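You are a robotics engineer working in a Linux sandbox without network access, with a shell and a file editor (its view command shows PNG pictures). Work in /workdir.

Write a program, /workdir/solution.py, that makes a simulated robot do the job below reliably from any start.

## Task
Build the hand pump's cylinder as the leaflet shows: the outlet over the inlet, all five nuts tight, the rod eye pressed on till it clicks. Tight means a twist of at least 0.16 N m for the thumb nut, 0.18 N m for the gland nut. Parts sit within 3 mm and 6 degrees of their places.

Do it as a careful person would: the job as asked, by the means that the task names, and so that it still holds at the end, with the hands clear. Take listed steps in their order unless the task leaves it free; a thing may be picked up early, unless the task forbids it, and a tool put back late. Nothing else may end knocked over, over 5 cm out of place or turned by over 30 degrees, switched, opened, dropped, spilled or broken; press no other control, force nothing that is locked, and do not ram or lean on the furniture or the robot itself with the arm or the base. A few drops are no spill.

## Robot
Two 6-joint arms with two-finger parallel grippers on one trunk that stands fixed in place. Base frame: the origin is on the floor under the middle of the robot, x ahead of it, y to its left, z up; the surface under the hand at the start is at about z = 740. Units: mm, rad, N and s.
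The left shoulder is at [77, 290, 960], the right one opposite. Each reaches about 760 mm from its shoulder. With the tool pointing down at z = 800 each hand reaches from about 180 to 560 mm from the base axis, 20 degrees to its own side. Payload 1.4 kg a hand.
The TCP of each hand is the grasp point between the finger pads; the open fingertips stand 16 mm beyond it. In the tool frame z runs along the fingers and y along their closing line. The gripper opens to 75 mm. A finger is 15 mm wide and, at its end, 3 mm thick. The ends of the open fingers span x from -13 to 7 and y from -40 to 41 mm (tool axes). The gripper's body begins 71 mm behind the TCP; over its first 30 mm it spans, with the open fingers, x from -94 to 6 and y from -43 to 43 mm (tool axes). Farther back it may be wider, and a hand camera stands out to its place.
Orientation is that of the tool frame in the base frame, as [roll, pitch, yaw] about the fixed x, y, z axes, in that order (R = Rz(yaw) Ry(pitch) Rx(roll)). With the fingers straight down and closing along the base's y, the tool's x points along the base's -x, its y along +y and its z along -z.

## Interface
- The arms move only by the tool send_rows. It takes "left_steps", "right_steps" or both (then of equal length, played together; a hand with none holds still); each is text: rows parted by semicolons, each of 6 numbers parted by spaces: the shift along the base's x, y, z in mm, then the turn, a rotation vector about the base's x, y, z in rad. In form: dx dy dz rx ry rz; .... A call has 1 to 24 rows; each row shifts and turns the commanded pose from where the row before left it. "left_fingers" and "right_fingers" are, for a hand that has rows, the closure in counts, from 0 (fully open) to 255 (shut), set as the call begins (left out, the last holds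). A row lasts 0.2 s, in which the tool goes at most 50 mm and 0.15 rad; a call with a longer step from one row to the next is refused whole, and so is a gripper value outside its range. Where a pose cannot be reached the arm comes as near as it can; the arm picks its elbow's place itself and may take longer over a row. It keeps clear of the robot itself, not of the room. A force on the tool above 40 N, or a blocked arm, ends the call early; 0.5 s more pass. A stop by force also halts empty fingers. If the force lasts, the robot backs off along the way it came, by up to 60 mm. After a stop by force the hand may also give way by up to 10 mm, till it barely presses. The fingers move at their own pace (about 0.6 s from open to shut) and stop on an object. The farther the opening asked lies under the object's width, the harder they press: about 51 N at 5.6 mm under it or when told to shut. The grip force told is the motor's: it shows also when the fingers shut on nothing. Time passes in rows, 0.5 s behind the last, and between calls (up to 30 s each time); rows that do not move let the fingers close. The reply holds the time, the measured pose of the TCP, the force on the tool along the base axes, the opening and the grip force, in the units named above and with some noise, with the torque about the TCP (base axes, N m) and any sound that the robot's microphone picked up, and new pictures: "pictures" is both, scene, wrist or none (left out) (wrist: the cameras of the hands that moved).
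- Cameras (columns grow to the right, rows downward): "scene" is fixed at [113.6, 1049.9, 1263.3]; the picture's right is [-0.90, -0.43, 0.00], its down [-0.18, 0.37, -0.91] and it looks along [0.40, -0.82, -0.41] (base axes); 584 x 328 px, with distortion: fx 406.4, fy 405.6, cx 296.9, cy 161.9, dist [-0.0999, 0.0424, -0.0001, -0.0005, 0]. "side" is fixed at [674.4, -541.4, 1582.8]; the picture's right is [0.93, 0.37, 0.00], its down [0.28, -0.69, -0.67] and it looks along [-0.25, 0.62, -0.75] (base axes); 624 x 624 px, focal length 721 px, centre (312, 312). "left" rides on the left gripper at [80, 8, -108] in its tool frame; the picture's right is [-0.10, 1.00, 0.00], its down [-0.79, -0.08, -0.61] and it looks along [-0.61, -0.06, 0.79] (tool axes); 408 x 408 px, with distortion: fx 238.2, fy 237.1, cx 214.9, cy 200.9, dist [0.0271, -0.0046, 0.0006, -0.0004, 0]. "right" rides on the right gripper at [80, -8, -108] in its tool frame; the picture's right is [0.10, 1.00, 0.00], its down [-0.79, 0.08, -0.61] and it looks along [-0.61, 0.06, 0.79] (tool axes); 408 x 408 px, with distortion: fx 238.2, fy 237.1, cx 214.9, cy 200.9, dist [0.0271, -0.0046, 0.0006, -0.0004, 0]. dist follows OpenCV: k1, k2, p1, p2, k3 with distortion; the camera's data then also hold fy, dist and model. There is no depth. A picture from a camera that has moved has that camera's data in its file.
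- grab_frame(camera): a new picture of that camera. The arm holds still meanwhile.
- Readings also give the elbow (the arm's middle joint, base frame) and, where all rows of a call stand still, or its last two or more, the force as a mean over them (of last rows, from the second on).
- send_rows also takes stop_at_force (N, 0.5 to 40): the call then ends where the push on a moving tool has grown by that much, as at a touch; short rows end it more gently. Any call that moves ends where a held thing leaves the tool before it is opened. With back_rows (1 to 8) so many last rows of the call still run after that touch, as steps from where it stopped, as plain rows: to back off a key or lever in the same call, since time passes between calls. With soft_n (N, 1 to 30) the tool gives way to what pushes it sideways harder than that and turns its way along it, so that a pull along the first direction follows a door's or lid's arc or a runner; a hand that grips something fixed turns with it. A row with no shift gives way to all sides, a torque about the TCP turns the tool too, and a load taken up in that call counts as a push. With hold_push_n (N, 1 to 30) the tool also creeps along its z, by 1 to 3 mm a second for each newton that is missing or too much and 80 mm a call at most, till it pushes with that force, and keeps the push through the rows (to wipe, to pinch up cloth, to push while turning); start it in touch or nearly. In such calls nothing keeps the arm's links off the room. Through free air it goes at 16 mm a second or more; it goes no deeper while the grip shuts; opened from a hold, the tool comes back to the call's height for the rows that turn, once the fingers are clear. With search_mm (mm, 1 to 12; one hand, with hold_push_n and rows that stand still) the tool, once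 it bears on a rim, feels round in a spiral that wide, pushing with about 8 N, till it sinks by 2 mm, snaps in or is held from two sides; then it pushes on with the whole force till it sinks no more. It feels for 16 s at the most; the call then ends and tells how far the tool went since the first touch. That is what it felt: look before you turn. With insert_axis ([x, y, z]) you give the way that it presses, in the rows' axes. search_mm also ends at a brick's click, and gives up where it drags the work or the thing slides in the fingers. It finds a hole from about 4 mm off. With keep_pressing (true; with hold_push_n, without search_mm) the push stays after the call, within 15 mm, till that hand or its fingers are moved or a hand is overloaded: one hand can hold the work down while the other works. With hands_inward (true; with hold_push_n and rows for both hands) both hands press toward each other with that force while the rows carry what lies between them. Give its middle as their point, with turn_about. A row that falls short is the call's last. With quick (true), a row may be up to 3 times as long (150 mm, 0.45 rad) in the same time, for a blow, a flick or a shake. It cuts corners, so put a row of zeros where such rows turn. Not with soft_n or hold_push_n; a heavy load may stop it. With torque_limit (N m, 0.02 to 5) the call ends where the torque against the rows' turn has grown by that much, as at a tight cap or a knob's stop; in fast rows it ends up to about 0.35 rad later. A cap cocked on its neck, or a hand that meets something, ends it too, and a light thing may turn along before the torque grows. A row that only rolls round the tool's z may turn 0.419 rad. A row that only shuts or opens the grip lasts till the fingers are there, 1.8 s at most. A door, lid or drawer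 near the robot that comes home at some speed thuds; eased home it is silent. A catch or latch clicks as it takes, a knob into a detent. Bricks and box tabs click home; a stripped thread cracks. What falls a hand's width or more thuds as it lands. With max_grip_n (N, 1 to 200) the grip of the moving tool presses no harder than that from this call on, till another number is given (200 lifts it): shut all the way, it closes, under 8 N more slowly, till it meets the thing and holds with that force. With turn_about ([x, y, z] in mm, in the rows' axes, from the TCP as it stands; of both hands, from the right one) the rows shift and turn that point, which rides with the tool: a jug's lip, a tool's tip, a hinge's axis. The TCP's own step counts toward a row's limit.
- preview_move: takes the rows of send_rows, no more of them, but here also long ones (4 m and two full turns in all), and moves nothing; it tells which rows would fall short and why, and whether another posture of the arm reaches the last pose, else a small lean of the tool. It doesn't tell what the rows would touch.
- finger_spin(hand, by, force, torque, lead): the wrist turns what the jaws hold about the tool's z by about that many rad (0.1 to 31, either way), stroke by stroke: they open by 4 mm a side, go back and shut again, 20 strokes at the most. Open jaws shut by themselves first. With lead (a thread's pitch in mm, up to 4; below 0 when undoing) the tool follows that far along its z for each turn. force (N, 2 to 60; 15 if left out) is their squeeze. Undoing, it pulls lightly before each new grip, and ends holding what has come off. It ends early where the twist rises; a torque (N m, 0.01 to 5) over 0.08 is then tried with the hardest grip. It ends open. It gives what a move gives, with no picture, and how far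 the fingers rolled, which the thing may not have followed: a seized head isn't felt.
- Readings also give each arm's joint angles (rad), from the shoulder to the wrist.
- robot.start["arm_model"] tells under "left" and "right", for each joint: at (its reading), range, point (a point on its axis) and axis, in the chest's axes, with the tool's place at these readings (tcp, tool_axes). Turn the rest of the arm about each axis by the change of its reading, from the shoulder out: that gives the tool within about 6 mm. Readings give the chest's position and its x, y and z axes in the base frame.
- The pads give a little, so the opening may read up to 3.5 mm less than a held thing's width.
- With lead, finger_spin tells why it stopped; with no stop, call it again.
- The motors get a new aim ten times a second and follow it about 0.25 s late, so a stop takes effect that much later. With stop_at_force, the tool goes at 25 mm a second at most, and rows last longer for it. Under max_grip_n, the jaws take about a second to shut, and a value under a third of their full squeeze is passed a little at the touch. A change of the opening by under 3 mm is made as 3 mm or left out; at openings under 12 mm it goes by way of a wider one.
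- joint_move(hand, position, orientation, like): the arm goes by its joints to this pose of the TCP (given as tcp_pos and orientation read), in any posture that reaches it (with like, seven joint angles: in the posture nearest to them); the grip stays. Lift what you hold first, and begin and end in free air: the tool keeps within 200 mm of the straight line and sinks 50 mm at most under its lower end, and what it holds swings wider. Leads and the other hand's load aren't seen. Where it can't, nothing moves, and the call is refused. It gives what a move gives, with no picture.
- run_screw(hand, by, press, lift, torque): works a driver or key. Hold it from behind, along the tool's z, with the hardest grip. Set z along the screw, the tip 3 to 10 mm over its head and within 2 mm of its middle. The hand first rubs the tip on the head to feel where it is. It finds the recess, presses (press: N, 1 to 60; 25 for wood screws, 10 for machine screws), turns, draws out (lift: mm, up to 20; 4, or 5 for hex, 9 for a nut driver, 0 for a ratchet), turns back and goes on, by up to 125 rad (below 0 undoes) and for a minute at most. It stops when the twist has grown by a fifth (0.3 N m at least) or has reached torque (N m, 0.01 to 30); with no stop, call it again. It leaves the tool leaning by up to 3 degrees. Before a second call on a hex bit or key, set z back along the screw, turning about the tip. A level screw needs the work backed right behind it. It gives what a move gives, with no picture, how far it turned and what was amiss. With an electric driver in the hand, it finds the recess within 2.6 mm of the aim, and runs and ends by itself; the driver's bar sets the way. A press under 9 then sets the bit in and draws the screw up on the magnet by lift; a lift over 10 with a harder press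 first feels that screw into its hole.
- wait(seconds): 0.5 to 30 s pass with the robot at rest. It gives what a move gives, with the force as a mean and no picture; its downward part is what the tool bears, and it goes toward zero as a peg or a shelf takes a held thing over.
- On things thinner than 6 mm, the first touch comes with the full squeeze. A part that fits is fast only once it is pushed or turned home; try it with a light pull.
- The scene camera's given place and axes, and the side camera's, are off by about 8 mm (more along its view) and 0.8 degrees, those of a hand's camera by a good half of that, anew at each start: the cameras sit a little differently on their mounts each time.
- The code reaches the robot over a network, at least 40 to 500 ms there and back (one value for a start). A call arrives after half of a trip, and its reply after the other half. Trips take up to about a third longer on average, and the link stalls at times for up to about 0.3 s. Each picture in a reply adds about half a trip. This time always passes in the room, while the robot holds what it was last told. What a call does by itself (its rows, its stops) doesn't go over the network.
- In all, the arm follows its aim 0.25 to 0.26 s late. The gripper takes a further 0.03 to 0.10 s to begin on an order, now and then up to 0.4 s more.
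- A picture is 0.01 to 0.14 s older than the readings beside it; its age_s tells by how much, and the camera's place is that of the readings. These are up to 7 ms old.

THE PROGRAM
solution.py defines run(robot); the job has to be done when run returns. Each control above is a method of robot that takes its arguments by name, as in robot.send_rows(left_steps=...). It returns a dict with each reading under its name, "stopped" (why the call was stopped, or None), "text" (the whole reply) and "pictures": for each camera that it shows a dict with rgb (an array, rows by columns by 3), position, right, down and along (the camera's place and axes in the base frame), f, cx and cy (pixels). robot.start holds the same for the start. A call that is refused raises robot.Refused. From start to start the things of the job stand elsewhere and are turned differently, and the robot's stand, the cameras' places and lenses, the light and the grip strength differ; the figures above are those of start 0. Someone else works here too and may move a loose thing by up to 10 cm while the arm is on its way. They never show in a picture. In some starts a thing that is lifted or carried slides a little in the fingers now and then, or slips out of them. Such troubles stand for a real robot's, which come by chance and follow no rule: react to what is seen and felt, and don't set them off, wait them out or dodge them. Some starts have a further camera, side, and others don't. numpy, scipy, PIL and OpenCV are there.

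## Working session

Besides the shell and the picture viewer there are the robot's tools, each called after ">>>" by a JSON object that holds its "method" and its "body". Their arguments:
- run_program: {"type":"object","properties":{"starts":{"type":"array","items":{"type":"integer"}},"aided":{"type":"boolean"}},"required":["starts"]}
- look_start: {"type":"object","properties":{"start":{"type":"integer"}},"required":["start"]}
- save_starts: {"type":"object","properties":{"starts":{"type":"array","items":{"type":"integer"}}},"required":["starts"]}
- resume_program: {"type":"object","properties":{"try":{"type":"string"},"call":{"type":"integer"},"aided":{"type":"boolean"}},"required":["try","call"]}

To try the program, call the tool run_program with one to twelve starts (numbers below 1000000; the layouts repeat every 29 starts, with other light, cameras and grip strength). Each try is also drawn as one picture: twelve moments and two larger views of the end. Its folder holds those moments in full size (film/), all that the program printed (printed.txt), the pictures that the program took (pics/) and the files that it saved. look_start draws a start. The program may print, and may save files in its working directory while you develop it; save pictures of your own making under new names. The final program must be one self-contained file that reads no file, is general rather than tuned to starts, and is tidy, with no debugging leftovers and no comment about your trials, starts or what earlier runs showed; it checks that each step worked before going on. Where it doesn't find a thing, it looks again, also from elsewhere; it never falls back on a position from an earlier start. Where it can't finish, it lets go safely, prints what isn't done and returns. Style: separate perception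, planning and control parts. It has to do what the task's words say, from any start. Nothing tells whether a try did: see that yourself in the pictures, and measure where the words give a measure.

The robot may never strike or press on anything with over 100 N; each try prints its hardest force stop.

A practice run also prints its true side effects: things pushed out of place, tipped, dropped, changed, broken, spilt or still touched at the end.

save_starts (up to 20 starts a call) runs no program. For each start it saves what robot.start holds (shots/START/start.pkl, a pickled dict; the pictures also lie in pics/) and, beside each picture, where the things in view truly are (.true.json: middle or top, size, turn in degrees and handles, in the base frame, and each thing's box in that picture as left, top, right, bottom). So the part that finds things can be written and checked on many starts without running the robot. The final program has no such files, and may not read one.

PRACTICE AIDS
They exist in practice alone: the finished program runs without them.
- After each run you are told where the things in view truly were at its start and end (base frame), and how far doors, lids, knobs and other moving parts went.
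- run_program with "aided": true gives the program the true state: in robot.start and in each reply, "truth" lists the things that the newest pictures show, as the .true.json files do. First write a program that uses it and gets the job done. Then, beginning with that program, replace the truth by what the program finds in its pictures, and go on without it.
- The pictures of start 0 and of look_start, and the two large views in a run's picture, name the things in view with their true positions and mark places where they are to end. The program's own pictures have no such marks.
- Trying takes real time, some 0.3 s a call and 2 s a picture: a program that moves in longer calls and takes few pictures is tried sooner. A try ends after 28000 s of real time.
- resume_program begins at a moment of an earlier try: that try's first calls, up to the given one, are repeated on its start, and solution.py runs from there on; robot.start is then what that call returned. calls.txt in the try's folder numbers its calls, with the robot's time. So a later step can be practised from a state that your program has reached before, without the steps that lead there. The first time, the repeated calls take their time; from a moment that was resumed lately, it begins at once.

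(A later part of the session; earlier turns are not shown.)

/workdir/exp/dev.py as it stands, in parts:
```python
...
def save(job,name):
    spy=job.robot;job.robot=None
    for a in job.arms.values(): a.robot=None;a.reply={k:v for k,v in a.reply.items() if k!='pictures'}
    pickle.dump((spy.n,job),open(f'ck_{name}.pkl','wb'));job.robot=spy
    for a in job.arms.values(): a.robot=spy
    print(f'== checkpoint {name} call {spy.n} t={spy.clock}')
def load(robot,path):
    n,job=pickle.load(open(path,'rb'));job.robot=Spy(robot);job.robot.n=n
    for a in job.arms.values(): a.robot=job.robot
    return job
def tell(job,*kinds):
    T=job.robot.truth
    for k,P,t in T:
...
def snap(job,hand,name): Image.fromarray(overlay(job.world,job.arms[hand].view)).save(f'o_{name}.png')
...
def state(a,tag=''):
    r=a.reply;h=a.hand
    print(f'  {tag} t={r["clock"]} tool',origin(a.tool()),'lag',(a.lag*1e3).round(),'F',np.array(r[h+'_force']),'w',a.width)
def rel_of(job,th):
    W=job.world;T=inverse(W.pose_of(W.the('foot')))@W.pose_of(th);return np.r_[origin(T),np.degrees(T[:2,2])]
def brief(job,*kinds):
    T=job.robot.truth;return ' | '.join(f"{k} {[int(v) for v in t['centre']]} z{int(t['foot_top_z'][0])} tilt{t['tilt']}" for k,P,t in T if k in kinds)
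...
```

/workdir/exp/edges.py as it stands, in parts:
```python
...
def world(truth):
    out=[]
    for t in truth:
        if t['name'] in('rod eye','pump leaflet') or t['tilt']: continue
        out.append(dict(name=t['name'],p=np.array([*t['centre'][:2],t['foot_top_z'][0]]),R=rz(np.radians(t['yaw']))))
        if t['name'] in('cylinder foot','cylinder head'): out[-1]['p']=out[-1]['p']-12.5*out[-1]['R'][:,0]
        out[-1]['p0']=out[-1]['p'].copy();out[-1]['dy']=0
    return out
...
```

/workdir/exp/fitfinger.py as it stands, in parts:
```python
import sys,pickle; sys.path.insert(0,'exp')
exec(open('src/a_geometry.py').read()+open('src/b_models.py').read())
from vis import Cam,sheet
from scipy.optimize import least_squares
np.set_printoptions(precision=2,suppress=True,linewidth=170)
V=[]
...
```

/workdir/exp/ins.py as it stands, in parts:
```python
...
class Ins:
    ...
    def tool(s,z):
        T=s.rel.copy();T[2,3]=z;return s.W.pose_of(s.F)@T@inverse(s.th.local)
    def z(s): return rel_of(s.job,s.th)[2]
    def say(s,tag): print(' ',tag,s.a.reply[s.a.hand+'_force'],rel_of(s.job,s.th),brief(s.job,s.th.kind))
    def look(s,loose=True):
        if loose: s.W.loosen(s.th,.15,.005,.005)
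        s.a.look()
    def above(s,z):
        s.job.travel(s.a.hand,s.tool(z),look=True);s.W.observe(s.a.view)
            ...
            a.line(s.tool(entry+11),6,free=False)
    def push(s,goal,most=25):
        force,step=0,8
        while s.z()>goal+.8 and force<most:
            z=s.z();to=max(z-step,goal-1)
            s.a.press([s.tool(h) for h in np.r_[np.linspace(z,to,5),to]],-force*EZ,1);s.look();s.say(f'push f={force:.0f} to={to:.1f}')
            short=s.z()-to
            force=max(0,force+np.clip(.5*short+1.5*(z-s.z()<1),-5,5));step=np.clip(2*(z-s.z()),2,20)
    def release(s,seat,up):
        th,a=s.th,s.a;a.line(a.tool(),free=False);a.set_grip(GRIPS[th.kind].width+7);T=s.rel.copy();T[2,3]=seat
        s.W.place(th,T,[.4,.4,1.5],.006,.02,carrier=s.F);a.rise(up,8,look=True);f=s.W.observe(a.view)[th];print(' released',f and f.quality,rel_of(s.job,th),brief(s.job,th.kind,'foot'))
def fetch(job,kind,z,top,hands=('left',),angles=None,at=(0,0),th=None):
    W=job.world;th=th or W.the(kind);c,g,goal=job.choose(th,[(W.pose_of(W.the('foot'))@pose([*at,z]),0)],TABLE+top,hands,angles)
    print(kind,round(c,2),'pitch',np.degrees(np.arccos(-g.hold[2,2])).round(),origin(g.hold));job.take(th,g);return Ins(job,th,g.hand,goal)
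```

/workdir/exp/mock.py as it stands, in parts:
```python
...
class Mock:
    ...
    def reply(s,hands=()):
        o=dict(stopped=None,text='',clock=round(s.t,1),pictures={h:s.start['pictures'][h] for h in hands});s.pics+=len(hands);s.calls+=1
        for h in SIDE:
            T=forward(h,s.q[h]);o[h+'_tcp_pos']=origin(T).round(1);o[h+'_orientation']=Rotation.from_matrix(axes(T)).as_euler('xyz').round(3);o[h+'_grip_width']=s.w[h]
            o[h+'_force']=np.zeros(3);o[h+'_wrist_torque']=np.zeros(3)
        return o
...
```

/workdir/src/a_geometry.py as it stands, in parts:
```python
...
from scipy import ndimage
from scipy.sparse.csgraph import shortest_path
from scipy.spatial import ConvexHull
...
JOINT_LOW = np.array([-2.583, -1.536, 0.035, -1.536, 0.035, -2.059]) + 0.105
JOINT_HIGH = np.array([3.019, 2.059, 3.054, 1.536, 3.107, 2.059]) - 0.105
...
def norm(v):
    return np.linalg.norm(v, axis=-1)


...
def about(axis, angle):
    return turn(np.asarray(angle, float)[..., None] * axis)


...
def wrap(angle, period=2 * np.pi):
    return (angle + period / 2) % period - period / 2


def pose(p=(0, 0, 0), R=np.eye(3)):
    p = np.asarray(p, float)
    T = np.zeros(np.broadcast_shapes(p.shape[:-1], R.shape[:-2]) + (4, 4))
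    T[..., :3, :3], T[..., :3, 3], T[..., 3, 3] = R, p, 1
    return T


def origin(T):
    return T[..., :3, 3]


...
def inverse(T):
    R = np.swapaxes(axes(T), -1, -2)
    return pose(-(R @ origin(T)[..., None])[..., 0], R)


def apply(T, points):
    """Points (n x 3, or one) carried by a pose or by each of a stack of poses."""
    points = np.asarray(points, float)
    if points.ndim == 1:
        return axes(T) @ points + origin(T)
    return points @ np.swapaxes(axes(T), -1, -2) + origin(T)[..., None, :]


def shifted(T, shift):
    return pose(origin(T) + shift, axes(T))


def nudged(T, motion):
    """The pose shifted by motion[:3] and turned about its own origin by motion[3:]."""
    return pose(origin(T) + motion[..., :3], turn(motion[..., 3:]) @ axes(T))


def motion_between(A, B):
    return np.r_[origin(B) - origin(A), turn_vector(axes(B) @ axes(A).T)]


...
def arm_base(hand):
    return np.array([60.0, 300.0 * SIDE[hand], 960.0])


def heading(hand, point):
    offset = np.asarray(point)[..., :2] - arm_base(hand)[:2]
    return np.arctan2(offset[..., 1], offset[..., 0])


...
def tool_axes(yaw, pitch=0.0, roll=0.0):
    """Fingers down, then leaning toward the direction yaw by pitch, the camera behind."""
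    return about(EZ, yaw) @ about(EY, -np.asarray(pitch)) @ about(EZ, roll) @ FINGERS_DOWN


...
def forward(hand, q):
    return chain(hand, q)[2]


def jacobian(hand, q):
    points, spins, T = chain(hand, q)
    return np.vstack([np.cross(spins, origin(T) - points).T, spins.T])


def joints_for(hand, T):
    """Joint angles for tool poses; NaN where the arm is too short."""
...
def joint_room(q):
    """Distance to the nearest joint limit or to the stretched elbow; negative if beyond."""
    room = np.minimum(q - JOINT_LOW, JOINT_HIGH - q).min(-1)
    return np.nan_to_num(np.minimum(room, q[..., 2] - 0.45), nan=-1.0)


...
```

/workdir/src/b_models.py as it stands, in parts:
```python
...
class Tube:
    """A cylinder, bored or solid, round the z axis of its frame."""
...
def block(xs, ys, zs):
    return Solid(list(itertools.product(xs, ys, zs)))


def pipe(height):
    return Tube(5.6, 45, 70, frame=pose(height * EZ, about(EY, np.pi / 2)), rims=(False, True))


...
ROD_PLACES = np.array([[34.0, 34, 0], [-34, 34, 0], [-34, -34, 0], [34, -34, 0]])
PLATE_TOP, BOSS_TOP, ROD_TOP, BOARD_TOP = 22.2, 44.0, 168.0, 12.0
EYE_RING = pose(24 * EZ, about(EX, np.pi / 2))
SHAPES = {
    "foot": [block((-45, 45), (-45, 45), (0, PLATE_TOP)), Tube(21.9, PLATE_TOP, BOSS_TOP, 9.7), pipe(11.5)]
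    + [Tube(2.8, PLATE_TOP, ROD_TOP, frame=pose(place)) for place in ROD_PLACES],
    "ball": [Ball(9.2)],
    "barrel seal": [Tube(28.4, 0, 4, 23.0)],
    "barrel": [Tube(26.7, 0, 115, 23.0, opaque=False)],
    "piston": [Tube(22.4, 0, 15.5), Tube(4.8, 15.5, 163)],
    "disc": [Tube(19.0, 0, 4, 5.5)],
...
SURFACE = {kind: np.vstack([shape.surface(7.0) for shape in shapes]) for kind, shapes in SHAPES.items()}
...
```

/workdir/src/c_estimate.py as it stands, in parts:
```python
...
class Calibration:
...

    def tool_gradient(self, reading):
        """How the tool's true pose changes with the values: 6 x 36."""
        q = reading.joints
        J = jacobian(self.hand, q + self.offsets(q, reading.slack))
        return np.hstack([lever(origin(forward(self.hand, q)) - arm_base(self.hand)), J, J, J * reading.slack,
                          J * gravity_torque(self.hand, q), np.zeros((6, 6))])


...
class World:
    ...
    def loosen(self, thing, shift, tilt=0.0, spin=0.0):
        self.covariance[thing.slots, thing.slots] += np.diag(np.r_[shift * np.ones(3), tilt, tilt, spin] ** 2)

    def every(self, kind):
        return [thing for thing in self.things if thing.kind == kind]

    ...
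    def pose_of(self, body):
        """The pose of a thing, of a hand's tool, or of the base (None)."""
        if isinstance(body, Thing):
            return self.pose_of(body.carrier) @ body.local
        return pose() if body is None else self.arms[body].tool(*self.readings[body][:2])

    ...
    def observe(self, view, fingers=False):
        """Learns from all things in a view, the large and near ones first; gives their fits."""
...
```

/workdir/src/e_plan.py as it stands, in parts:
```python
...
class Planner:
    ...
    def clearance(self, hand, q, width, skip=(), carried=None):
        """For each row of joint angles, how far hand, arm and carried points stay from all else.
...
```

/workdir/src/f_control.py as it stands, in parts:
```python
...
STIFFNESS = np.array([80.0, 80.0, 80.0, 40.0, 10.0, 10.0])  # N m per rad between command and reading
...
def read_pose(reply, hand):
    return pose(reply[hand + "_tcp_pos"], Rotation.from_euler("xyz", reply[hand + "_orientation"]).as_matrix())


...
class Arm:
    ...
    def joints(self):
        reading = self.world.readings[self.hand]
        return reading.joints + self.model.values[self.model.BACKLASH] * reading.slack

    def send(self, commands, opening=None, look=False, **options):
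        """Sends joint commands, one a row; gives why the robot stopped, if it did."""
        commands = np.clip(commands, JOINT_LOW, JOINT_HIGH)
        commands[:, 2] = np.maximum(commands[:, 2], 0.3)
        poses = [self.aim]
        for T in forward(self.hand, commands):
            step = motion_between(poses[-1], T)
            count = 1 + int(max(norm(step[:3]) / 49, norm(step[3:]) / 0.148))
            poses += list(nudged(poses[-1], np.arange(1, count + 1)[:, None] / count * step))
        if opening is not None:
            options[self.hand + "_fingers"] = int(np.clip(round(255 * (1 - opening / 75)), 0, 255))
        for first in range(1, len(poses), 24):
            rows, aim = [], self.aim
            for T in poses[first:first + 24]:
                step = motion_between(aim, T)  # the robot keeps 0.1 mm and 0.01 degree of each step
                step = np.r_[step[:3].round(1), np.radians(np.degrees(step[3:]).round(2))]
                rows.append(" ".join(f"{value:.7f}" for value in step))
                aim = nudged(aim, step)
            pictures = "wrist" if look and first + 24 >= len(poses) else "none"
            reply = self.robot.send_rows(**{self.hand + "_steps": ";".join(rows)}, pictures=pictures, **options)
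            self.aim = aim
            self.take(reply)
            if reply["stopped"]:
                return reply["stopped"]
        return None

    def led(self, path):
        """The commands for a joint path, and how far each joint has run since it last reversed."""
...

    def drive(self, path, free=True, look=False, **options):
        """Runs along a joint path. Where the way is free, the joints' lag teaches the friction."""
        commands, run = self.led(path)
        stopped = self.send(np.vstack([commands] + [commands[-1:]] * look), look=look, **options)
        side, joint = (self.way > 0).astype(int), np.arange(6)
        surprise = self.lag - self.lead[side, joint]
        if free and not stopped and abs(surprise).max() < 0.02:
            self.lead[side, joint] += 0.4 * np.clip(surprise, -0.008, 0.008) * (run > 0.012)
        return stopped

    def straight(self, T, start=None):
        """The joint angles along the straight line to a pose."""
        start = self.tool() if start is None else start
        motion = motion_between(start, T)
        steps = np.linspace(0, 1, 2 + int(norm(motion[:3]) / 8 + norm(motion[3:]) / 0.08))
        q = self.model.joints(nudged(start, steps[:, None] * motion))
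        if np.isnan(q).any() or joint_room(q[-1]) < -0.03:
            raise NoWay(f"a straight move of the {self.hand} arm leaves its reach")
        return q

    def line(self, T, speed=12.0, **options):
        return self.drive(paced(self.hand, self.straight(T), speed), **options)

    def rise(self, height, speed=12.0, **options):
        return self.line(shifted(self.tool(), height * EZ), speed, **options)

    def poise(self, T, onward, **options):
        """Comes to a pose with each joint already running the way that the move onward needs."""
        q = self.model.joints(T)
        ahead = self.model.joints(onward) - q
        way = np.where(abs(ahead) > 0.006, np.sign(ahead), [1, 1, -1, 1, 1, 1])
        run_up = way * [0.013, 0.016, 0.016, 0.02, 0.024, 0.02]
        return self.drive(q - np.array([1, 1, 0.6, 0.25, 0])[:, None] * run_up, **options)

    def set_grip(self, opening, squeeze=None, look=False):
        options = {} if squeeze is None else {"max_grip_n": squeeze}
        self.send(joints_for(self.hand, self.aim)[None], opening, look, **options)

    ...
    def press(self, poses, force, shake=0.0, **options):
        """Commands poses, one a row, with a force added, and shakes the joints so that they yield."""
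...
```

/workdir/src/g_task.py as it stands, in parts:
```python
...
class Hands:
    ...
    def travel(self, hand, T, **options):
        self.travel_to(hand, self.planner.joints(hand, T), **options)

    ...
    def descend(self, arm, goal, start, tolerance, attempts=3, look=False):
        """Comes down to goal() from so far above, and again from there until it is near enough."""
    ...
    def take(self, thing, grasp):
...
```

```bash
cd /workdir && python - <<'E'
s=open('src/b_models.py').read()
s=s.replace("PLATE_TOP, BOSS_TOP, ROD_TOP, BOARD_TOP = 22.2, 44.0, 168.0, 12.0","PLATE_TOP, BOSS_TOP, ROD_TOP, BOARD_TOP = 22.9, 44.0, 168.0, 12.0")
s=s.replace('''    "foot": [block((-45, 45), (-45, 45), (0, PLATE_TOP)), Tube(21.9, PLATE_TOP, BOSS_TOP, 9.7), pipe(11.5)]
''','''    "foot": [block((-44.5, 44.5), (-44.5, 44.5), (0.5, PLATE_TOP)), Tube(22.5, PLATE_TOP, 42.5), pipe(13.0),
             Tube(20.9, 42.5, BOSS_TOP, 10.0, rims=(False, True))]
''')
s=s.replace('[Tube(22.4, 0, 15.5), Tube(4.8, 15.5, 163)]','[Tube(22.4, 0, 15), Tube(4.7, 15, 163)]')
open('src/b_models.py','w').write(s)
s=open('exp/dev.py').read()
s=s.replace("    for a in job.arms.values(): a.robot=job.robot\n    return job\ndef tell","    for a in job.arms.values(): a.robot=job.robot\n    for t in job.world.things: t.shapes,t.surface=SHAPES[t.kind],SURFACE[t.kind]\n    return job\ndef tell")
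s+='''
def resync(a):
    r=a.reply;o=a.robot.joint_move(hand=a.hand,position=list(r[a.hand+'_tcp_pos']),orientation=list(r[a.hand+'_orientation']));a.aim=read_pose(r,a.hand);a.take(o)
def near(job,kind,p):
    T=[(norm(origin(P)[:2]-p[:2]),t) for k,P,t in job.robot.truth if k==kind]
    if not T: return None
    t=min(T,key=lambda x:x[0])[1];return f"{[int(v) for v in t['centre']]} z{int(t['foot_top_z'][0])} tilt{t['tilt']} yaw{t['yaw']}"
'''
open('exp/dev.py','w').write(s)
s=open('exp/ins.py').read()
s=s.replace("rel_of(s.job,s.th),brief(s.job,s.th.kind))\n    def look","rel_of(s.job,s.th),near(s.job,s.th.kind,origin(s.W.pose_of(s.th))))\n    def look")
open('exp/ins.py','w').write(s)
E
cat > exp/x2.py <<'E'
from ins import *
def run(robot):
    job=load(robot,'/workdir/runs/019_start26/ck_head.pkl');W=job.world;F=W.the('foot');a=job.arms['left']
    W.place(W.the('head'),pose([0,0,137]),[.5,.5,.3],.004,.01,carrier=F)
    nut=min(W.every('thumb nut'),key=lambda t:norm(origin(t.local)[:2]-[347,126]))
    s=fetch(job,'thumb nut',156,190,angles=(0,),at=(34,34),th=nut)
    place=apply(W.pose_of(F),[34,34,168]);T=pose(place,tool_axes(.2))@pose(-origin(nut.local));s.rel=inverse(W.pose_of(F))@T@nut.local;s.rel[:2,3]=34
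    s.above(190);snap(job,'left','a')
    print(job.descend(a,lambda:s.tool(170),11,.5,4,True));s.say('dry');job.s=s;save(job,'nut_over')
    for f in (2,4,6):
        a.press([s.tool(s.z()-2)]*5,-f*EZ,1);s.look();s.say(f)
    snap(job,'left','b');save(job,'nut_on')
    for by in (1.5,6,12):
        o=job.robot.finger_spin(hand='left',by=by,force=15,lead=1.5,torque=.2);a.take(o);state(a,by);print(o['left_joint angles'])
        o=job.robot.grab_frame(camera='left');print(near(job,'thumb nut',place),brief(job,'foot'))
E
```

```text
(no output)
```

>>> {"method": "resume_program", "body": {"try": "019_start26", "call": 211, "aided": true}}

```text
start 26: the program ran to its end; ended at 598 s after 26 calls; force stops 0; side effects: none; picture: runs/020_start26/film.png
truly, at the start (base frame, mm): valve ball middle [371.0, -73.0, 761.0], turned -136.0 degrees; barrel seal middle [415.0, 43.0, 762.0], turned 3.0 degrees; clear barrel middle [407.0, 551.0, 797.0], turned -161.0 degrees; pump piston middle [521.0, 286.0, 821.0], turned 180.0 degrees; valve disc middle [422.0, -41.0, 762.0], turned 3.0 degrees; cylinder head middle [351.0, 408.0, 757.0], turned -161.0 degrees; gland seal middle [354.0, 55.0, 762.0], turned 3.0 degrees; rubber buffer middle [199.0, 60.0, 745.0], turned 130.0 degrees; thumb nut middle [347.0, 126.0, 747.0], turned 96.0 degrees; thumb nut middle [506.0, -69.0, 747.0], turned 87.0 degrees; thumb nut middle [239.0, 246.0, 747.0], turned 70.0 degrees; thumb nut middle [222.0, -40.0, 747.0], turned -83.0 degrees; gland nut middle [539.0, 133.0, 748.0], turned 156.0 degrees; rod eye middle [374.0, -151.0, 756.0], turned -85.0 degrees; parts board middle [361.0, -30.0, 752.0], turned -87.0 degrees; cylinder foot middle [375.0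, 228.0, 824.0], turned -90.0 degrees
truly, at the end (base frame, mm): barrel seal middle [376.0, 240.0, 765.0], turned 25.0 degrees; clear barrel middle [374.0, 241.0, 825.0], turned 161.0 degrees; pump piston middle [374.0, 241.0, 866.0], turned 171.0 degrees; valve disc middle [375.0, 241.0, 803.0], turned 10.0 degrees; cylinder head middle [374.0, 228.0, 895.0], turned -90.0 degrees; gland seal middle [356.0, 55.0, 762.0], turned 3.0 degrees; rubber buffer middle [199.0, 60.0, 745.0], turned 130.0 degrees; thumb nut middle [409.0, 206.0, 907.0], turned -111.0 degrees; thumb nut middle [506.0, -69.0, 747.0], turned 87.0 degrees; thumb nut middle [239.0, 246.0, 747.0], turned 70.0 degrees; thumb nut middle [222.0, -40.0, 747.0], turned -83.0 degrees; gland nut middle [539.0, 133.0, 748.0], turned 156.0 degrees; rod eye middle [374.0, -151.0, 756.0], turned -83.0 degrees; cylinder foot middle [375.0, 228.0, 824.0], turned -90.0 degrees; parts board middle [363.0, -30.0, 752.0], turned -87.0 degrees; pump leaflet middle [625.0, 568.0, 873.0], turned -93.0 degrees
thumb nut 1.11 pitch 0.0 [-0.5  0.  20. ]
  hover thumb nut (np.float64(0.92), np.float64(0.1))
  miss [-0.24  1.27  0.44] width 21.6
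  held (np.float64(0.72), np.float64(0.1)) [-0.01  0.04 -0.01  0.    0.    0.  ] 21.6
[0.41 0.37 1.06]
  dry [-0.2, 0.7, 0.8] [ 33.55  34.37 171.06   0.23   0.02] [409, 207, 918] z911 tilt0 yaw150.0
== checkpoint nut_over call 225 t=493.7
  2 [0.0, -0.4, 1.1] [ 32.94  33.55 167.51   0.28   0.2 ] [408, 208, 915] z908 tilt0 yaw150.0
  4 [1.0, 0.2, 3.4] [ 32.93  33.64 167.45   0.2    0.13] [408, 208, 915] z908 tilt1 yaw150.0
  6 [0.5, 0.3, 5.8] [ 33.18  33.56 167.35   0.14  -0.23] [408, 208, 915] z908 tilt1 yaw150.0
== checkpoint nut_on call 231 t=502.9
[232] fingers rolled: 1.501 | strokes: 2
  1.5 t=510.5 tool [405.78 207.05 919.79] lag [-149.   63.  -80.   28.   11. 1337.] F [ 0.6 -0.8  1.7] w 34.8
[0.363, 0.45, 0.0, 1.515, 1.176, 1.567, -0.927]
[233] taken
[409, 206, 909] z902 tilt0 yaw66.0 foot [375, 228, 824] z740 tilt0
[234] fingers rolled: 3.84 | strokes: 2 | stopped: the grip shut on nothing
  6 t=542.2 tool [410.11 209.72 913.49] lag [  69.  126. -191.   79.   -2. -986.] F [2.1 0.3 2.3] w 23.2
[0.145, 0.386, 0.0, 1.627, 1.124, 1.581, 1.398]
[235] taken
[409, 206, 909] z902 tilt0 yaw-155.0 foot [375, 228, 824] z740 tilt0
[236] fingers rolled: 12.008 | strokes: 5
  12 t=598.0 tool [408.64 206.71 915.54] lag [-177.  216. -313.  129.   -4. 2251.] F [ 0.8 -0.8  1.3] w 54.8
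[0.391, 0.297, 0.0, 1.749, 1.075, 1.583, -1.841]
[237] taken
[409, 206, 907] z900 tilt0 yaw-111.0 foot [375, 228, 824] z740 tilt0
```

```bash
cd /workdir && python - <<'E'
s=open('src/f_control.py').read()
s=s.replace('''        poses = [self.aim]
        for T in forward(self.hand, commands):
            step = motion_between(poses[-1], T)
            count = 1 + int(max(norm(step[:3]) / 49, norm(step[3:]) / 0.148))''','''        poses, stride = [self.aim], 3 if options.get("quick") else 1
        for T in forward(self.hand, commands):
            step = motion_between(poses[-1], T)
            count = 1 + int(max(norm(step[:3]) / 49, norm(step[3:]) / 0.148) / stride)''')
s=s.replace('''    def drive(self, path, free=True, look=False, **options):
        """Runs along a joint path. Where the way is free, the joints' lag teaches the friction."""
        commands, run = self.led(path)
''','''    def drive(self, path, free=True, look=False, force=0.0, **options):
        """Runs along a joint path, bearing down with a force. On a free way it learns the friction."""
        commands, run = self.led(path)
        commands -= force * jacobian(self.hand, path[-1])[2] / 1000 / STIFFNESS
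''')
open('src/f_control.py','w').write(s)
E
cat > exp/nut.py <<'E'
from ins import *
class Turn:
    def __init__(s,job,nut,hand='left'):
        s.job,s.W,s.nut,s.a=job,job.world,nut,job.arms[hand];s.grip=GRIPS[nut.kind];best=None
        for pitch in np.radians([0,10,20]):
            s.pitch=pitch;psi=heading(hand,origin(s.W.pose_of(nut)))+np.radians(np.arange(-130,131,5.))
            q=job.planner.joints(hand,s.tool(psi));ok=joint_room(q)>.04
            ok[ok]=job.planner.clearance(hand,q[ok],s.grip.width+9,[nut])>3
            runs=[list(g) for k,g in itertools.groupby(range(len(ok)),ok.__getitem__) if k];r=max(runs,key=len,default=[0])
            print('  pitch',pitch.round(2),len(r)*5)
            if best is None or len(r)>best[0]+3: best=len(r),pitch,psi[r[-1]],psi[r[0]]
        _,s.pitch,s.hi,s.lo=best
    def tool(s,psi,dz=0):
        p=apply(s.W.pose_of(s.nut),s.grip.point)+np.asarray(dz)[...,None]*EZ
        return pose(p,tool_axes(psi,s.pitch))@pose([.5,0,s.grip.depth-17])
    def path(s,a,b,step,dz=0):
        n=1+int(abs(b-a)/step);t=np.r_[np.linspace(0,1,n+1)[1:],1]
        return s.a.model.joints(s.tool(a+(b-a)*t,dz*t))
    def say(s,tag):
        a=s.a;h=a.hand;p=origin(s.W.pose_of(s.nut));c=apply(a.tool(),[-.5,0,17-s.grip.depth])-apply(s.W.pose_of(s.nut),s.grip.point)
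        print(f'  {tag} t={a.reply["clock"]} off',c.round(1),'lag56',(a.lag[4:]*1e3).round(),'F',a.reply[h+'_force'],'Tz',a.reply[h+'_wrist_torque'][2],'w',a.width,near(s.job,s.nut.kind,p) if a.reply.get('pictures') else '')
E
cat > exp/x2.py <<'E'
from nut import *
def run(robot):
    job=load(robot,'/workdir/runs/020_start26/ck_nut_on.pkl');W=job.world;F=W.the('foot');a=job.arms['left'];job.robot.n=237
    nut=job.s.th;W.place(nut,pose([34,34,160]),[.3,.3,.5],.005,carrier=F)
    a.take(robot.start) if 'left_tcp_pos' in robot.start else None
    resync(a);a.rise(45,look=True);W.observe(a.view)
    t=Turn(job,nut);job.travel('left',t.tool(t.hi,45),opening=31,look=True);W.observe(a.view);job.descend(a,lambda:t.tool(t.hi),20,1)
    for k in range(9):
        a.set_grip(0,10);st=a.drive(t.path(t.hi,t.lo,.3,-(t.hi-t.lo)/6.28),free=False,look=True,quick=True,torque_limit=.15);t.say(f'{k} {st}')
        W.loosen(nut,[0,0,.5]);W.observe(a.view);print('    z',origin(nut.local))
        if st: break
        a.set_grip(31);a.drive(t.path(t.lo,t.hi,.3),free=False,quick=True);t.say('back')
    job.t=t;snap(job,'left','a');save(job,'nut_down')
E
```

```text
(no output)
```

>>> {"method": "resume_program", "body": {"try": "020_start26", "call": 237, "aided": true}}

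```text
start 26: the program ran to its end; ended at 711 s after 42 calls; force stops 0; side effects: none; picture: runs/021_start26/film.png
truly, at the start (base frame, mm): valve ball middle [371.0, -73.0, 761.0], turned -136.0 degrees; barrel seal middle [415.0, 43.0, 762.0], turned 3.0 degrees; clear barrel middle [407.0, 551.0, 797.0], turned -161.0 degrees; pump piston middle [521.0, 286.0, 821.0], turned 180.0 degrees; valve disc middle [422.0, -41.0, 762.0], turned 3.0 degrees; cylinder head middle [351.0, 408.0, 757.0], turned -161.0 degrees; gland seal middle [354.0, 55.0, 762.0], turned 3.0 degrees; rubber buffer middle [199.0, 60.0, 745.0], turned 130.0 degrees; thumb nut middle [347.0, 126.0, 747.0], turned 96.0 degrees; thumb nut middle [506.0, -69.0, 747.0], turned 87.0 degrees; thumb nut middle [239.0, 246.0, 747.0], turned 70.0 degrees; thumb nut middle [222.0, -40.0, 747.0], turned -83.0 degrees; gland nut middle [539.0, 133.0, 748.0], turned 156.0 degrees; rod eye middle [374.0, -151.0, 756.0], turned -85.0 degrees; parts board middle [361.0, -30.0, 752.0], turned -87.0 degrees; cylinder foot middle [375.0, 228.0, 824.0], turned -90.0 degrees
truly, at the end (base frame, mm): barrel seal middle [376.0, 240.0, 765.0], turned 25.0 degrees; clear barrel middle [374.0, 240.0, 825.0], turned 162.0 degrees; pump piston middle [375.0, 240.0, 866.0], turned 169.0 degrees; valve disc middle [374.0, 241.0, 803.0], turned 8.0 degrees; cylinder head middle [376.0, 227.0, 897.0], turned -89.0 degrees; gland seal middle [356.0, 55.0, 762.0], turned 3.0 degrees; rubber buffer middle [199.0, 60.0, 745.0], turned 130.0 degrees; thumb nut middle [409.0, 206.0, 902.0], turned -31.0 degrees; thumb nut middle [506.0, -69.0, 747.0], turned 87.0 degrees; thumb nut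 middle [239.0, 246.0, 747.0], turned 70.0 degrees; thumb nut middle [222.0, -40.0, 747.0], turned -83.0 degrees; gland nut middle [539.0, 133.0, 748.0], turned 156.0 degrees; rod eye middle [374.0, -151.0, 756.0], turned -83.0 degrees; cylinder foot middle [375.0, 228.0, 824.0], turned -90.0 degrees; parts board middle [363.0, -30.0, 752.0], turned -87.0 degrees; pump leaflet middle [625.0, 568.0, 873.0], turned -93.0 degrees
  pitch 0.0 220
  pitch 0.17 220
  pitch 0.35 215
  0 None t=619.3 off [-0.5 -0.8 -0.3] lag56 [ -4. -21.] F [1.4, -1.4, 0.1] Tz 0.07 w 22.0 [409, 206, 906] z899 tilt0 yaw36.0
    z [ 34.1   34.13 160.11]
  back t=624.2 off [-1.1  2.5  1.3] lag56 [13. 34.] F [2.4, -1.6, 0.8] Tz -0.02 w 31.0 
  1 None t=629.5 off [-1.  -1.5  0.4] lag56 [ -0. -21.] F [1.7, -1.2, 1.3] Tz 0.05 w 22.4 [409, 206, 906] z899 tilt0 yaw-158.0
    z [ 34.1   34.13 159.66]
  back t=634.4 off [-0.6  2.4  0.7] lag56 [12. 30.] F [2.1, -0.6, -0.5] Tz -0.01 w 30.4 
  2 None t=639.6 off [-1.  -1.4  0.2] lag56 [ -1. -21.] F [0.5, -1.5, 1.4] Tz 0.04 w 21.8 [409, 206, 905] z898 tilt0 yaw5.0
    z [ 34.11  34.13 159.31]
  back t=644.7 off [0.6 1.3 1.3] lag56 [ 9. 26.] F [2.4, 0.1, -1.0] Tz -0.01 w 30.8 
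  3 None t=650.0 off [-0.8 -1.1  0.1] lag56 [ -3. -23.] F [1.5, -1.8, 0.0] Tz 0.05 w 21.8 [409, 206, 905] z898 tilt0 yaw161.0
    z [ 34.1  34.1 158.8]
  back t=655.0 off [-0.5  0.6  1.7] lag56 [13. 28.] F [2.0, -0.6, 0.5] Tz 0.0 w 30.8 
  4 None t=660.3 off [-0.6 -1.2 -0. ] lag56 [ -2. -18.] F [1.7, -0.8, 0.4] Tz 0.05 w 22.4 [409, 206, 904] z897 tilt0 yaw-45.0
    z [ 34.1   34.1  158.18]
  back t=665.4 off [-0.5  0.7  1.1] lag56 [12. 27.] F [2.0, -0.5, -0.1] Tz 0.0 w 31.2 
  5 None t=670.6 off [0.4 0.4 0.1] lag56 [ -9. -27.] F [1.7, -0.1, -0.5] Tz 0.06 w 21.8 [409, 206, 903] z896 tilt0 yaw125.0
    z [ 34.11  34.08 157.64]
  back t=675.5 off [1.  0.2 2.5] lag56 [ 8. 25.] F [3.9, -0.4, 0.8] Tz -0.01 w 30.8 
  6 None t=680.8 off [-0.3 -0.7  0.6] lag56 [ -4. -19.] F [1.6, -1.4, 0.4] Tz 0.03 w 21.8 [409, 206, 903] z896 tilt0 yaw-81.0
    z [ 34.1   34.08 157.11]
  back t=685.9 off [-0.1  0.8  1.3] lag56 [12. 28.] F [2.1, 0.2, 0.3] Tz -0.02 w 30.8 
  7 None t=691.9 off [-0.9 -1.3 -0.1] lag56 [ -0. -21.] F [1.6, -1.0, 0.6] Tz 0.04 w 21.8 [409, 206, 902] z895 tilt0 yaw70.0
    z [ 34.09  34.06 156.69]
  back t=697.0 off [0.6 0.7 2.2] lag56 [ 9. 27.] F [3.1, 0.1, 0.3] Tz -0.02 w 30.8 
  8 None t=705.5 off [-0.3 -0.6  0.9] lag56 [ -7. -19.] F [2.0, -0.6, -0.9] Tz 0.08 w 22.2 [409, 206, 902] z895 tilt0 yaw-31.0
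    z [ 34.08  34.04 156.49]
  back t=710.9 off [0.2 0.6 0.8] lag56 [ 9. 25.] F [2.6, -0.5, -0.2] Tz 0.0 w 31.2 
== checkpoint nut_down call 279 t=710.9
```

```bash
cd /workdir && python - <<'E'
s=open('exp/ins.py').read()
s=s.replace("    def push(s,",'''    def wander(s,force,radius):
        t=np.linspace(0,1,22);ang=np.random.uniform(0,6.3)+np.arange(22)*1.0;r=(.5+(radius-.5)*t)*(t<1)
        T=shifted(s.tool(s.z()-1.5),np.c_[r*np.cos(ang),r*np.sin(ang),0*r])
        s.a.drive(s.a.model.joints(T),free=False,force=force);s.look();s.say('wander')
    def enter2(s,entry,deep=3):
        a=s.a;a.poise(s.tool(entry+11),s.tool(entry));a.line(s.tool(entry+.5),5,free=False);s.look();s.say('touch')
        for k in range(5):
            s.wander(1.5,2.2+.4*k)
            if s.z()<entry-deep/2: return True
    def push(s,''')
open('exp/ins.py','w').write(s)
s=open('exp/nut.py').read()
s=s.replace("            print('  pitch',pitch.round(2),len(r)*5)\n","")
s+='''    def stroke(s,grip,force=0,step=.4,look=True,**o):
        a=s.a;c,_=a.led(s.path(s.hi,s.lo,step,-(s.hi-s.lo)/6.28));c-=force*jacobian(a.hand,c[-1])[2]/1000/STIFFNESS
        st=a.send(np.vstack([joints_for(a.hand,a.aim),c]),0,look,quick=step>.14,max_grip_n=grip,**o)
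        if look: s.W.loosen(s.nut,[0,0,.6]);s.W.observe(a.view)
        return st
    def back(s):
        a=s.a;lo=s.psi();c,_=a.led(s.path(lo,s.hi,.4));a.send(np.vstack([joints_for(a.hand,a.aim),c]),s.grip.width+9,quick=True)
    def psi(s):
        y=s.a.tool()[:3,1];return s.hi+wrap(np.arctan2(y[1],y[0])-np.pi/2-s.hi+2.5)-2.5
    def go(s):
        s.job.travel(s.a.hand,s.tool(s.hi,48),opening=s.grip.width+9,look=True);s.W.observe(s.a.view);s.job.descend(s.a,lambda:s.tool(s.hi),25,1)
'''
open('exp/nut.py','w').write(s)
E
cat > exp/x2.py <<'E'
from nut import *
def run(robot):
    job=load(robot,'/workdir/runs/021_start26/ck_nut_down.pkl');W=job.world;F=W.the('foot');a=job.arms['left'];job.robot.n=271
    job.t.nut.local[2,3]=156.5;job.t=job.s=None
    a.take(robot.start);resync(a);a.rise(45,look=True);W.observe(a.view)
    for xy,at in (((239,246),(-34,-34)),((222,-40),(34,-34)),((506,-69),(-34,34))):
        nut=min([t for t in W.every('thumb nut') if t.carrier is None],key=lambda t:norm(origin(t.local)[:2]-xy))
        s=fetch(job,'thumb nut',161,190,at=at,th=nut);s.above(190);s.enter2(168)
        a.press([s.tool(162)]*5,-2*EZ,1);s.look();s.say('press')
        s.release(s.z(),45);t=Turn(job,nut);print('  range',t.pitch,t.hi-t.lo);t.go()
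        for k in range(16):
            t.stroke(10,2.5*(k<2))
            if k in(0,1,2,5,9): t.say(f'{k} z={nut.local[2,3]:.1f}')
            if nut.local[2,3]<157: break
            t.back()
        t.say(f'{k} z={nut.local[2,3]:.1f}');a.set_grip(31);a.rise(45);save(job,f'nut{xy[0]}')
E
```

```text
(no output)
```

>>> {"method": "resume_program", "body": {"try": "021_start26", "call": 271, "aided": true}}

```text
start 26: the program ran to its end; ended at 1200 s after 170 calls; force stops 1, the hardest at 40 N; side effects: none; picture: runs/022_start26/film.png
truly, at the start (base frame, mm): valve ball middle [371.0, -73.0, 761.0], turned -136.0 degrees; barrel seal middle [415.0, 43.0, 762.0], turned 3.0 degrees; clear barrel middle [407.0, 551.0, 797.0], turned -161.0 degrees; pump piston middle [521.0, 286.0, 821.0], turned 180.0 degrees; valve disc middle [422.0, -41.0, 762.0], turned 3.0 degrees; cylinder head middle [351.0, 408.0, 757.0], turned -161.0 degrees; gland seal middle [354.0, 55.0, 762.0], turned 3.0 degrees; rubber buffer middle [199.0, 60.0, 745.0], turned 130.0 degrees; thumb nut middle [347.0, 126.0, 747.0], turned 96.0 degrees; thumb nut middle [506.0, -69.0, 747.0], turned 87.0 degrees; thumb nut middle [239.0, 246.0, 747.0], turned 70.0 degrees; thumb nut middle [222.0, -40.0, 747.0], turned -83.0 degrees; gland nut middle [539.0, 133.0, 748.0], turned 156.0 degrees; rod eye middle [374.0, -151.0, 756.0], turned -85.0 degrees; parts board middle [361.0, -30.0, 752.0], turned -87.0 degrees; cylinder foot middle [375.0, 228.0, 824.0], turned -90.0 degrees
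truly, at the end (base frame, mm): barrel seal middle [376.0, 240.0, 765.0], turned 25.0 degrees; clear barrel middle [375.0, 240.0, 825.0], turned 161.0 degrees; pump piston middle [376.0, 239.0, 866.0], turned 171.0 degrees; valve disc middle [375.0, 241.0, 803.0], turned 10.0 degrees; cylinder head middle [376.0, 227.0, 895.0], turned -90.0 degrees; gland seal middle [356.0, 55.0, 762.0], turned 3.0 degrees; rubber buffer middle [199.0, 60.0, 745.0], turned 130.0 degrees; thumb nut middle [409.0, 206.0, 903.0], turned -75.0 degrees; thumb nut middle [409.0, 274.0, 904.0], turned 25.0 degrees; thumb nut middle [270.0, 259.0, 747.0], turned 63.0 degrees; thumb nut middle [341.0, 207.0, 904.0], turned 113.0 degrees; gland nut middle [539.0, 133.0, 748.0], turned 156.0 degrees; rod eye middle [374.0, -151.0, 756.0], turned -83.0 degrees; cylinder foot middle [375.0, 228.0, 824.0], turned -90.0 degrees; parts board middle [363.0, -30.0, 752.0], turned -87.0 degrees; pump leaflet middle [625.0, 568.0, 873.0], turned -93.0 degrees
0
  1 z=161.5 t=965.6 off [1.3 2.  1.7] lag56 [  2. -35.] F [-2.7, 1.5, 2.6] Tz 0.03 w 21.8 [341, 206, 908] z901 tilt0 yaw-114.0
  2 z=161.0 t=973.1 off [1.4 2.1 0.8] lag56 [  5. -33.] F [-1.4, 1.4, 0.3] Tz 0.02 w 22.4 [341, 206, 908] z901 tilt0 yaw28.0
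  5 z=159.2 t=995.6 off [0.7 1.  0.4] lag56 [ 12. -34.] F [-1.7, 1.4, -1.0] Tz 0.06 w 22.0 [341, 206, 906] z899 tilt0 yaw91.0
  9 z=156.8 t=1025.6 off [1.8 2.6 2. ] lag56 [  7. -36.] F [-1.3, 1.9, 0.1] Tz 0.08 w 22.6 [341, 206, 904] z897 tilt0 yaw113.0
  9 z=156.8 t=1025.6 off [1.8 2.6 2. ] lag56 [  7. -36.] F [-1.3, 1.9, 0.1] Tz 0.08 w 22.6 [341, 206, 904] z897 tilt0 yaw113.0
== checkpoint nut222 call 383 t=1029.0
thumb nut 1.08 pitch 30.0 [ 5.75  0.   18.73]
  hover thumb nut (np.float64(0.83), np.float64(0.3))
  miss [ 0.28 -0.36  2.74] width 21.6
  held (np.float64(0.89), np.float64(31.4)) [ 0.  0.  0. -0.  0.  0.] 21.6
  touch [2.4, 0.6, 0.9] [-33.62  34.18 169.92  -0.07  -0.  ] [410, 274, 921] z914 tilt1 yaw152.0
  wander [-1.6, 0.9, -1.4] [-33.38  31.94 162.4    0.05   1.47] [408, 274, 914] z907 tilt1 yaw151.0
  press [1.2, -0.2, 0.4] [-33.68  32.43 158.58   0.18   1.09] [408, 274, 910] z903 tilt1 yaw152.0
 released 0.8762427652783145 [-34.2   34.12 161.5   -0.09   0.33] thumb nut [409, 206, 903] z896 tilt0 | thumb nut [408, 274, 909] z902 tilt0 | thumb nut [270, 259, 747] z740 tilt0 | thumb nut [341, 206, 904] z897 tilt0 | foot [375, 228, 824] z740 tilt0
  range 0.0 3.4033920413889422
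  0 z=161.6 t=1086.4 off [-0.1  2.9 -2.9] lag56 [-25. -28.] F [2.0, 0.3, 2.0] Tz 0.05 w 22.0 [408, 274, 909] z902 tilt0 yaw-38.0
  1 z=161.4 t=1093.7 off [-0.4  3.3 -1.8] lag56 [-30. -31.] F [2.3, 0.7, 1.6] Tz 0.01 w 22.0 [408, 274, 908] z901 tilt0 yaw142.0
  2 z=161.1 t=1101.0 off [-0.4  3.5  0.6] lag56 [-27. -36.] F [1.3, -0.2, 1.4] Tz 0.03 w 22.0 [408, 274, 908] z901 tilt0 yaw-38.0
  5 z=159.7 t=1122.7 off [-0.1  1.3  0.6] lag56 [-13. -38.] F [1.1, 1.2, -0.6] Tz 0.07 w 22.0 [408, 274, 906] z899 tilt0 yaw141.0
  9 z=157.7 t=1152.0 off [-0.2  0.3  0.1] lag56 [-11. -40.] F [2.6, -0.4, 0.6] Tz 0.12 w 21.8 [408, 274, 904] z897 tilt0 yaw144.0
[437] stopped in row 10 (left hand): the held thing left the tool; the commanded pose is now the measured one
[439] stopped in row 9 (left hand): the held thing left the tool; the commanded pose is now the measured one
  15 z=156.9 t=1196.2 off [-15.7   9.2   4.6] lag56 [0. 0.] F [-1.4, 2.8, 0.7] Tz 0.08 w 6.2 [409, 274, 904] z897 tilt0 yaw25.0
== checkpoint nut506 call 441 t=1199.7
```

```bash
cd /workdir && head -n 32 runs/022_start26/printed.txt | cut -c1-190
```

```text
thumb nut 0.88 pitch 0.0 [-0.5  0.  20. ]
[274] left hand out of reach, approached as far as the arm can: row 24 (row 24: the arm would meet the robot's body; short by 7.0 mm and 0.052 rad)
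[275] left hand out of reach, approached as far as the arm can: row 1 (row 1: the arm would meet the robot's body; short by 21.0 mm and 0.122 rad)
  hover thumb nut (np.float64(0.84), np.float64(0.7))
[276] left hand out of reach, approached as far as the arm can: row 3 (row 3: the arm would meet the robot's body; short by 16.0 mm and 0.035 rad)
[277] left hand out of reach, approached as far as the arm can: row 1 (row 1: the arm would meet the robot's body; short by 24.0 mm and 0.07 rad)
[278] left hand out of reach, approached as far as the arm can: row 1 (row 1: the arm would meet the robot's body; short by 38.0 mm and 0.087 rad)
[279] stopped in row 5 (left hand): the force on the tool passed its limit at 40 N (the readings are from after the stop); the commanded pose is now the measured one
  miss [ 0.19  1.46 -1.32] width 0.0
  held (np.float64(0.02), np.float64(2.4)) [ 0.  0.  0. -0. -0. -0.] 0.0
  touch [-0.2, -1.3, 2.0] [-33.66 -32.58 168.42   0.27   0.18] [270, 259, 747] z740 tilt0 yaw63.0
  wander [1.5, 0.2, 0.3] [-34.79 -34.12 166.07   0.36   0.58] [270, 259, 747] z740 tilt0 yaw63.0
  press [0.6, 0.2, 5.4] [-34.71 -33.22 165.57   0.5    0.33] [270, 259, 747] z740 tilt0 yaw63.0
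 released 0.25802178156979305 [-34.03 -33.96 165.57  -0.09   0.22] thumb nut [409, 206, 903] z896 tilt0 | thumb nut [506, -69, 747] z740 tilt0 | thumb nut [270, 259, 747] z740 tilt0 | thumb 
  range 0.17453292519943295 3.839724354387525
[303] stopped in row 12 (left hand): the held thing left the tool; the commanded pose is now the measured one
  0 z=165.6 t=763.4 off [-1.5  3.7 -2.5] lag56 [0. 0.] F [-2.4, 0.0, 0.5] Tz 0.06 w 0.0 [270, 259, 747] z740 tilt0 yaw63.0
  1 z=165.6 t=771.9 off [-4.   3.  -4.6] lag56 [  3. -32.] F [-1.5, 0.7, 0.5] Tz 0.04 w 0.0 [270, 259, 747] z740 tilt0 yaw63.0
  2 z=165.6 t=780.4 off [-0.3  1.  -1.6] lag56 [  7. -32.] F [-1.9, 0.2, -1.2] Tz -0.01 w 0.0 [270, 259, 747] z740 tilt0 yaw63.0
  5 z=165.6 t=805.9 off [-1.3  1.7 -0.9] lag56 [  9. -35.] F [-1.2, -0.3, -1.4] Tz 0.04 w 0.0 [270, 259, 747] z740 tilt0 yaw63.0
  9 z=165.6 t=839.6 off [-3.7  2.8 -2.7] lag56 [  4. -34.] F [-2.3, 0.9, -0.2] Tz 0.03 w 0.0 [270, 259, 747] z740 tilt0 yaw63.0
  15 z=165.6 t=894.2 off [-0.7 -1.1  0.4] lag56 [-9. 31.] F [-2.5, 0.0, -0.6] Tz 0.03 w 31.0 
== checkpoint nut239 call 336 t=897.1
/workdir/exp/ins.py:49: RuntimeWarning: invalid value encountered in arccos
  print(kind,round(c,2),'pitch',np.degrees(np.arccos(-g.hold[2,2])).round(),origin(g.hold));job.take(th,g);return Ins(job,th,g.hand,goal)
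thumb nut 0.68 pitch nan [-0.5  0.  20. ]
  hover thumb nut (np.float64(0.85), np.float64(0.8))
  miss [ 0.    1.45 -1.24] width 21.6
  held (np.float64(0.8), np.float64(1.4)) [-0.62 -0.04 -0.35  0.   -0.    0.  ] 21.6
  touch [-0.2, -0.4, 0.0] [ 33.67 -34.03 168.14   0.38  -0.04] [340, 207, 916] z909 tilt0 yaw-39.0
  wander [-2.2, 0.4, -1.2] [ 34.68 -33.63 164.05  -0.05  -0.03] [341, 206, 911] z904 tilt1 yaw-40.0
  press [0.9, -0.1, 1.8] [ 34.16 -33.79 162.16   0.26   0.03] [341, 206, 909] z902 tilt0 yaw-39.0
```

```bash
cd /workdir && cat > exp/x2.py <<'E'
from nut import *
def run(robot):
    job=load(robot,'/workdir/runs/022_start26/ck_nut506.pkl');W=job.world;F=W.the('foot');a=job.arms['left']
    a.set_grip(40);a.rise(55,look=True);W.observe(a.view)
    out=[]
    for hd,z,roll,pitch in itertools.product((-80,-50,-20,10,45),(760,860,960),(-90,0,90),(-20,0,25)):
        prev=a.aim;rows=[];Ts=[]
        for r in range(340,110,-10):
            T=pose(arm_base('left')*[1,1,0]+about(EZ,np.radians(hd))@[r,0,z],tool_axes(*np.radians([hd,pitch,roll])));Ts.append(T)
            rows.append(' '.join(f'{v:.4f}' for v in motion_between(prev,T)));prev=T
        try: out.append(((hd,z,roll,pitch),Ts,robot.preview_move(left_steps=';'.join(rows))['text']))
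        except robot.Refused as e: print(str(e)[:100])
    pickle.dump(out,open('preview.pkl','wb'));job.robot.n+=len(out)
    nut=min([t for t in W.every('thumb nut') if t.carrier is F],key=lambda t:norm(origin(t.local)[:2]-[-34,34]))
    W.place(nut,pose([-34,34,156.5]),[.3,.3,.5],.005,carrier=F)
    t=Turn(job,nut);t.hi-=1.2;t.go();save(job,'pre_tight')
    a.set_grip(0,40,look=True);t.say('gripped');psi=t.hi
    for k in range(14):
        a.drive(t.path(psi,psi-.06,.1),free=False,look=True);psi-=.06;t.say(f'{psi-t.hi:.2f} {t.psi()-t.hi:.3f} foot {[x[2]["yaw"] for x in job.robot.truth if x[0]=="foot"]}')
E
sed -i "s/,'lag56',(a.lag\[4:\]\*1e3).round(),/,'lag56',(a.lag[4:]*1e3).round(),'tau6',round(float(jacobian(h,a.joints())[:,5]@np.r_[np.array(a.reply[h+'_force'])\/1000,a.reply[h+'_wrist_torque']]),3),/" exp/nut.py; sed -i 's/np.arccos(-g.hold\[2,2\])/np.arccos(min(1,-g.hold[2,2]))/' exp/ins.py
```

```text
(no output)
```

>>> {"method": "resume_program", "body": {"try": "022_start26", "call": 441, "aided": true}}

```text
start 26: the program crashed; ended at 1201 s after 1 calls; force stops 1, the hardest at 40 N; side effects: none; picture: runs/023_start26/film.png
truly, at the start (base frame, mm): valve ball middle [371.0, -73.0, 761.0], turned -136.0 degrees; barrel seal middle [415.0, 43.0, 762.0], turned 3.0 degrees; clear barrel middle [407.0, 551.0, 797.0], turned -161.0 degrees; pump piston middle [521.0, 286.0, 821.0], turned 180.0 degrees; valve disc middle [422.0, -41.0, 762.0], turned 3.0 degrees; cylinder head middle [351.0, 408.0, 757.0], turned -161.0 degrees; gland seal middle [354.0, 55.0, 762.0], turned 3.0 degrees; rubber buffer middle [199.0, 60.0, 745.0], turned 130.0 degrees; thumb nut middle [347.0, 126.0, 747.0], turned 96.0 degrees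; thumb nut middle [506.0, -69.0, 747.0], turned 87.0 degrees; thumb nut middle [239.0, 246.0, 747.0], turned 70.0 degrees; thumb nut middle [222.0, -40.0, 747.0], turned -83.0 degrees; gland nut middle [539.0, 133.0, 748.0], turned 156.0 degrees; rod eye middle [374.0, -151.0, 756.0], turned -85.0 degrees; parts board middle [361.0, -30.0, 752.0], turned -87.0 degrees; cylinder foot middle [375.0, 228.0, 824.0], turned -90.0 degrees
truly, at the end (base frame, mm): barrel seal middle [376.0, 240.0, 765.0], turned 25.0 degrees; clear barrel middle [375.0, 240.0, 825.0], turned 161.0 degrees; pump piston middle [376.0, 239.0, 866.0], turned 171.0 degrees; valve disc middle [375.0, 241.0, 803.0], turned 10.0 degrees; cylinder head middle [376.0, 227.0, 895.0], turned -90.0 degrees; gland seal middle [356.0, 55.0, 762.0], turned 3.0 degrees; rubber buffer middle [199.0, 60.0, 745.0], turned 130.0 degrees; thumb nut middle [409.0, 206.0, 903.0], turned -75.0 degrees; thumb nut middle [409.0, 274.0, 904.0], turned 25.0 degrees; thumb nut middle [270.0, 259.0, 747.0], turned 63.0 degrees; thumb nut middle [341.0, 207.0, 904.0], turned 113.0 degrees; gland nut middle [539.0, 133.0, 748.0], turned 156.0 degrees; rod eye middle [374.0, -151.0, 756.0], turned -83.0 degrees; cylinder foot middle [375.0, 228.0, 824.0], turned -90.0 degrees; parts board middle [363.0, -30.0, 752.0], turned -87.0 degrees; pump leaflet middle [625.0, 568.0, 873.0], turned -93.0 degrees
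Traceback (most recent call last):
  File "/workdir/exp/x2.py", line 4, in run
    a.set_grip(40);a.rise(55,look=True);W.observe(a.view)
                   ~~~~~~^^^^^^^^^^^^^^
  File "/workdir/src/f_control.py", line 124, in rise
    return self.line(shifted(self.tool(), height * EZ), speed, **options)
           ~~~~~~~~~^^^^^^^^^^^^^^^^^^^^^^^^^^^^^^^^^^^^^^^^^^^^^^^^^^^^^
  File "/workdir/src/f_control.py", line 121, in line
    return self.drive(paced(self.hand, self.straight(T), speed), **options)
                                       ~~~~~~~~~~~~~^^^
  File "/workdir/src/f_control.py", line 117, in straight
    raise NoWay(f"a straight move of the {self.hand} arm leaves its reach")
lib.NoWay: a straight move of the left arm leaves its reach
```

```bash
cd /workdir && python - <<'E'
s=open('src/f_control.py').read()
old=s[s.index("    def straight("):s.index("    def line(")]
new='''    def straight(self, T):
        """The joint angles along the straight line to a pose; at a limit the tool leans instead."""
        motion = motion_between(self.tool(), T)
        steps = np.linspace(0, 1, 2 + int(norm(motion[:3]) / 8 + norm(motion[3:]) / 0.08))
        poses = nudged(self.tool(), steps[:, None] * motion)
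        q = self.model.joints(poses)
        for k in np.flatnonzero(joint_room(q) < 0.005):
            q[k] = self.model.nearest_joints(poses[k], q[k - 1] if k else self.joints())
        return q

'''
open('src/f_control.py','w').write(s.replace(old,new))
s=open('src/c_estimate.py').read()
s=s.replace('''    def tool_gradient(self''','''    def nearest_joints(self, T, guess):
        """The readings within the limits that bring the tool nearest to a pose, its place first."""
        low, high = np.maximum(JOINT_LOW + 0.005, [-9, -9, 0.45, -9, -9, -9]), JOINT_HIGH - 0.005
        return least_squares(lambda q: motion_between(self.tool(q), T) * [1, 1, 1, 40, 40, 40],
                             np.clip(guess, low + 1e-4, high - 1e-4), bounds=(low, high), max_nfev=20).x

    def tool_gradient(self''')
open('src/c_estimate.py','w').write(s)
s=open('src/a_geometry.py').read()
s=s.replace("from scipy.sparse.csgraph","from scipy.optimize import least_squares\nfrom scipy.sparse.csgraph")
open('src/a_geometry.py','w').write(s)
E
```

```text
(no output)
```

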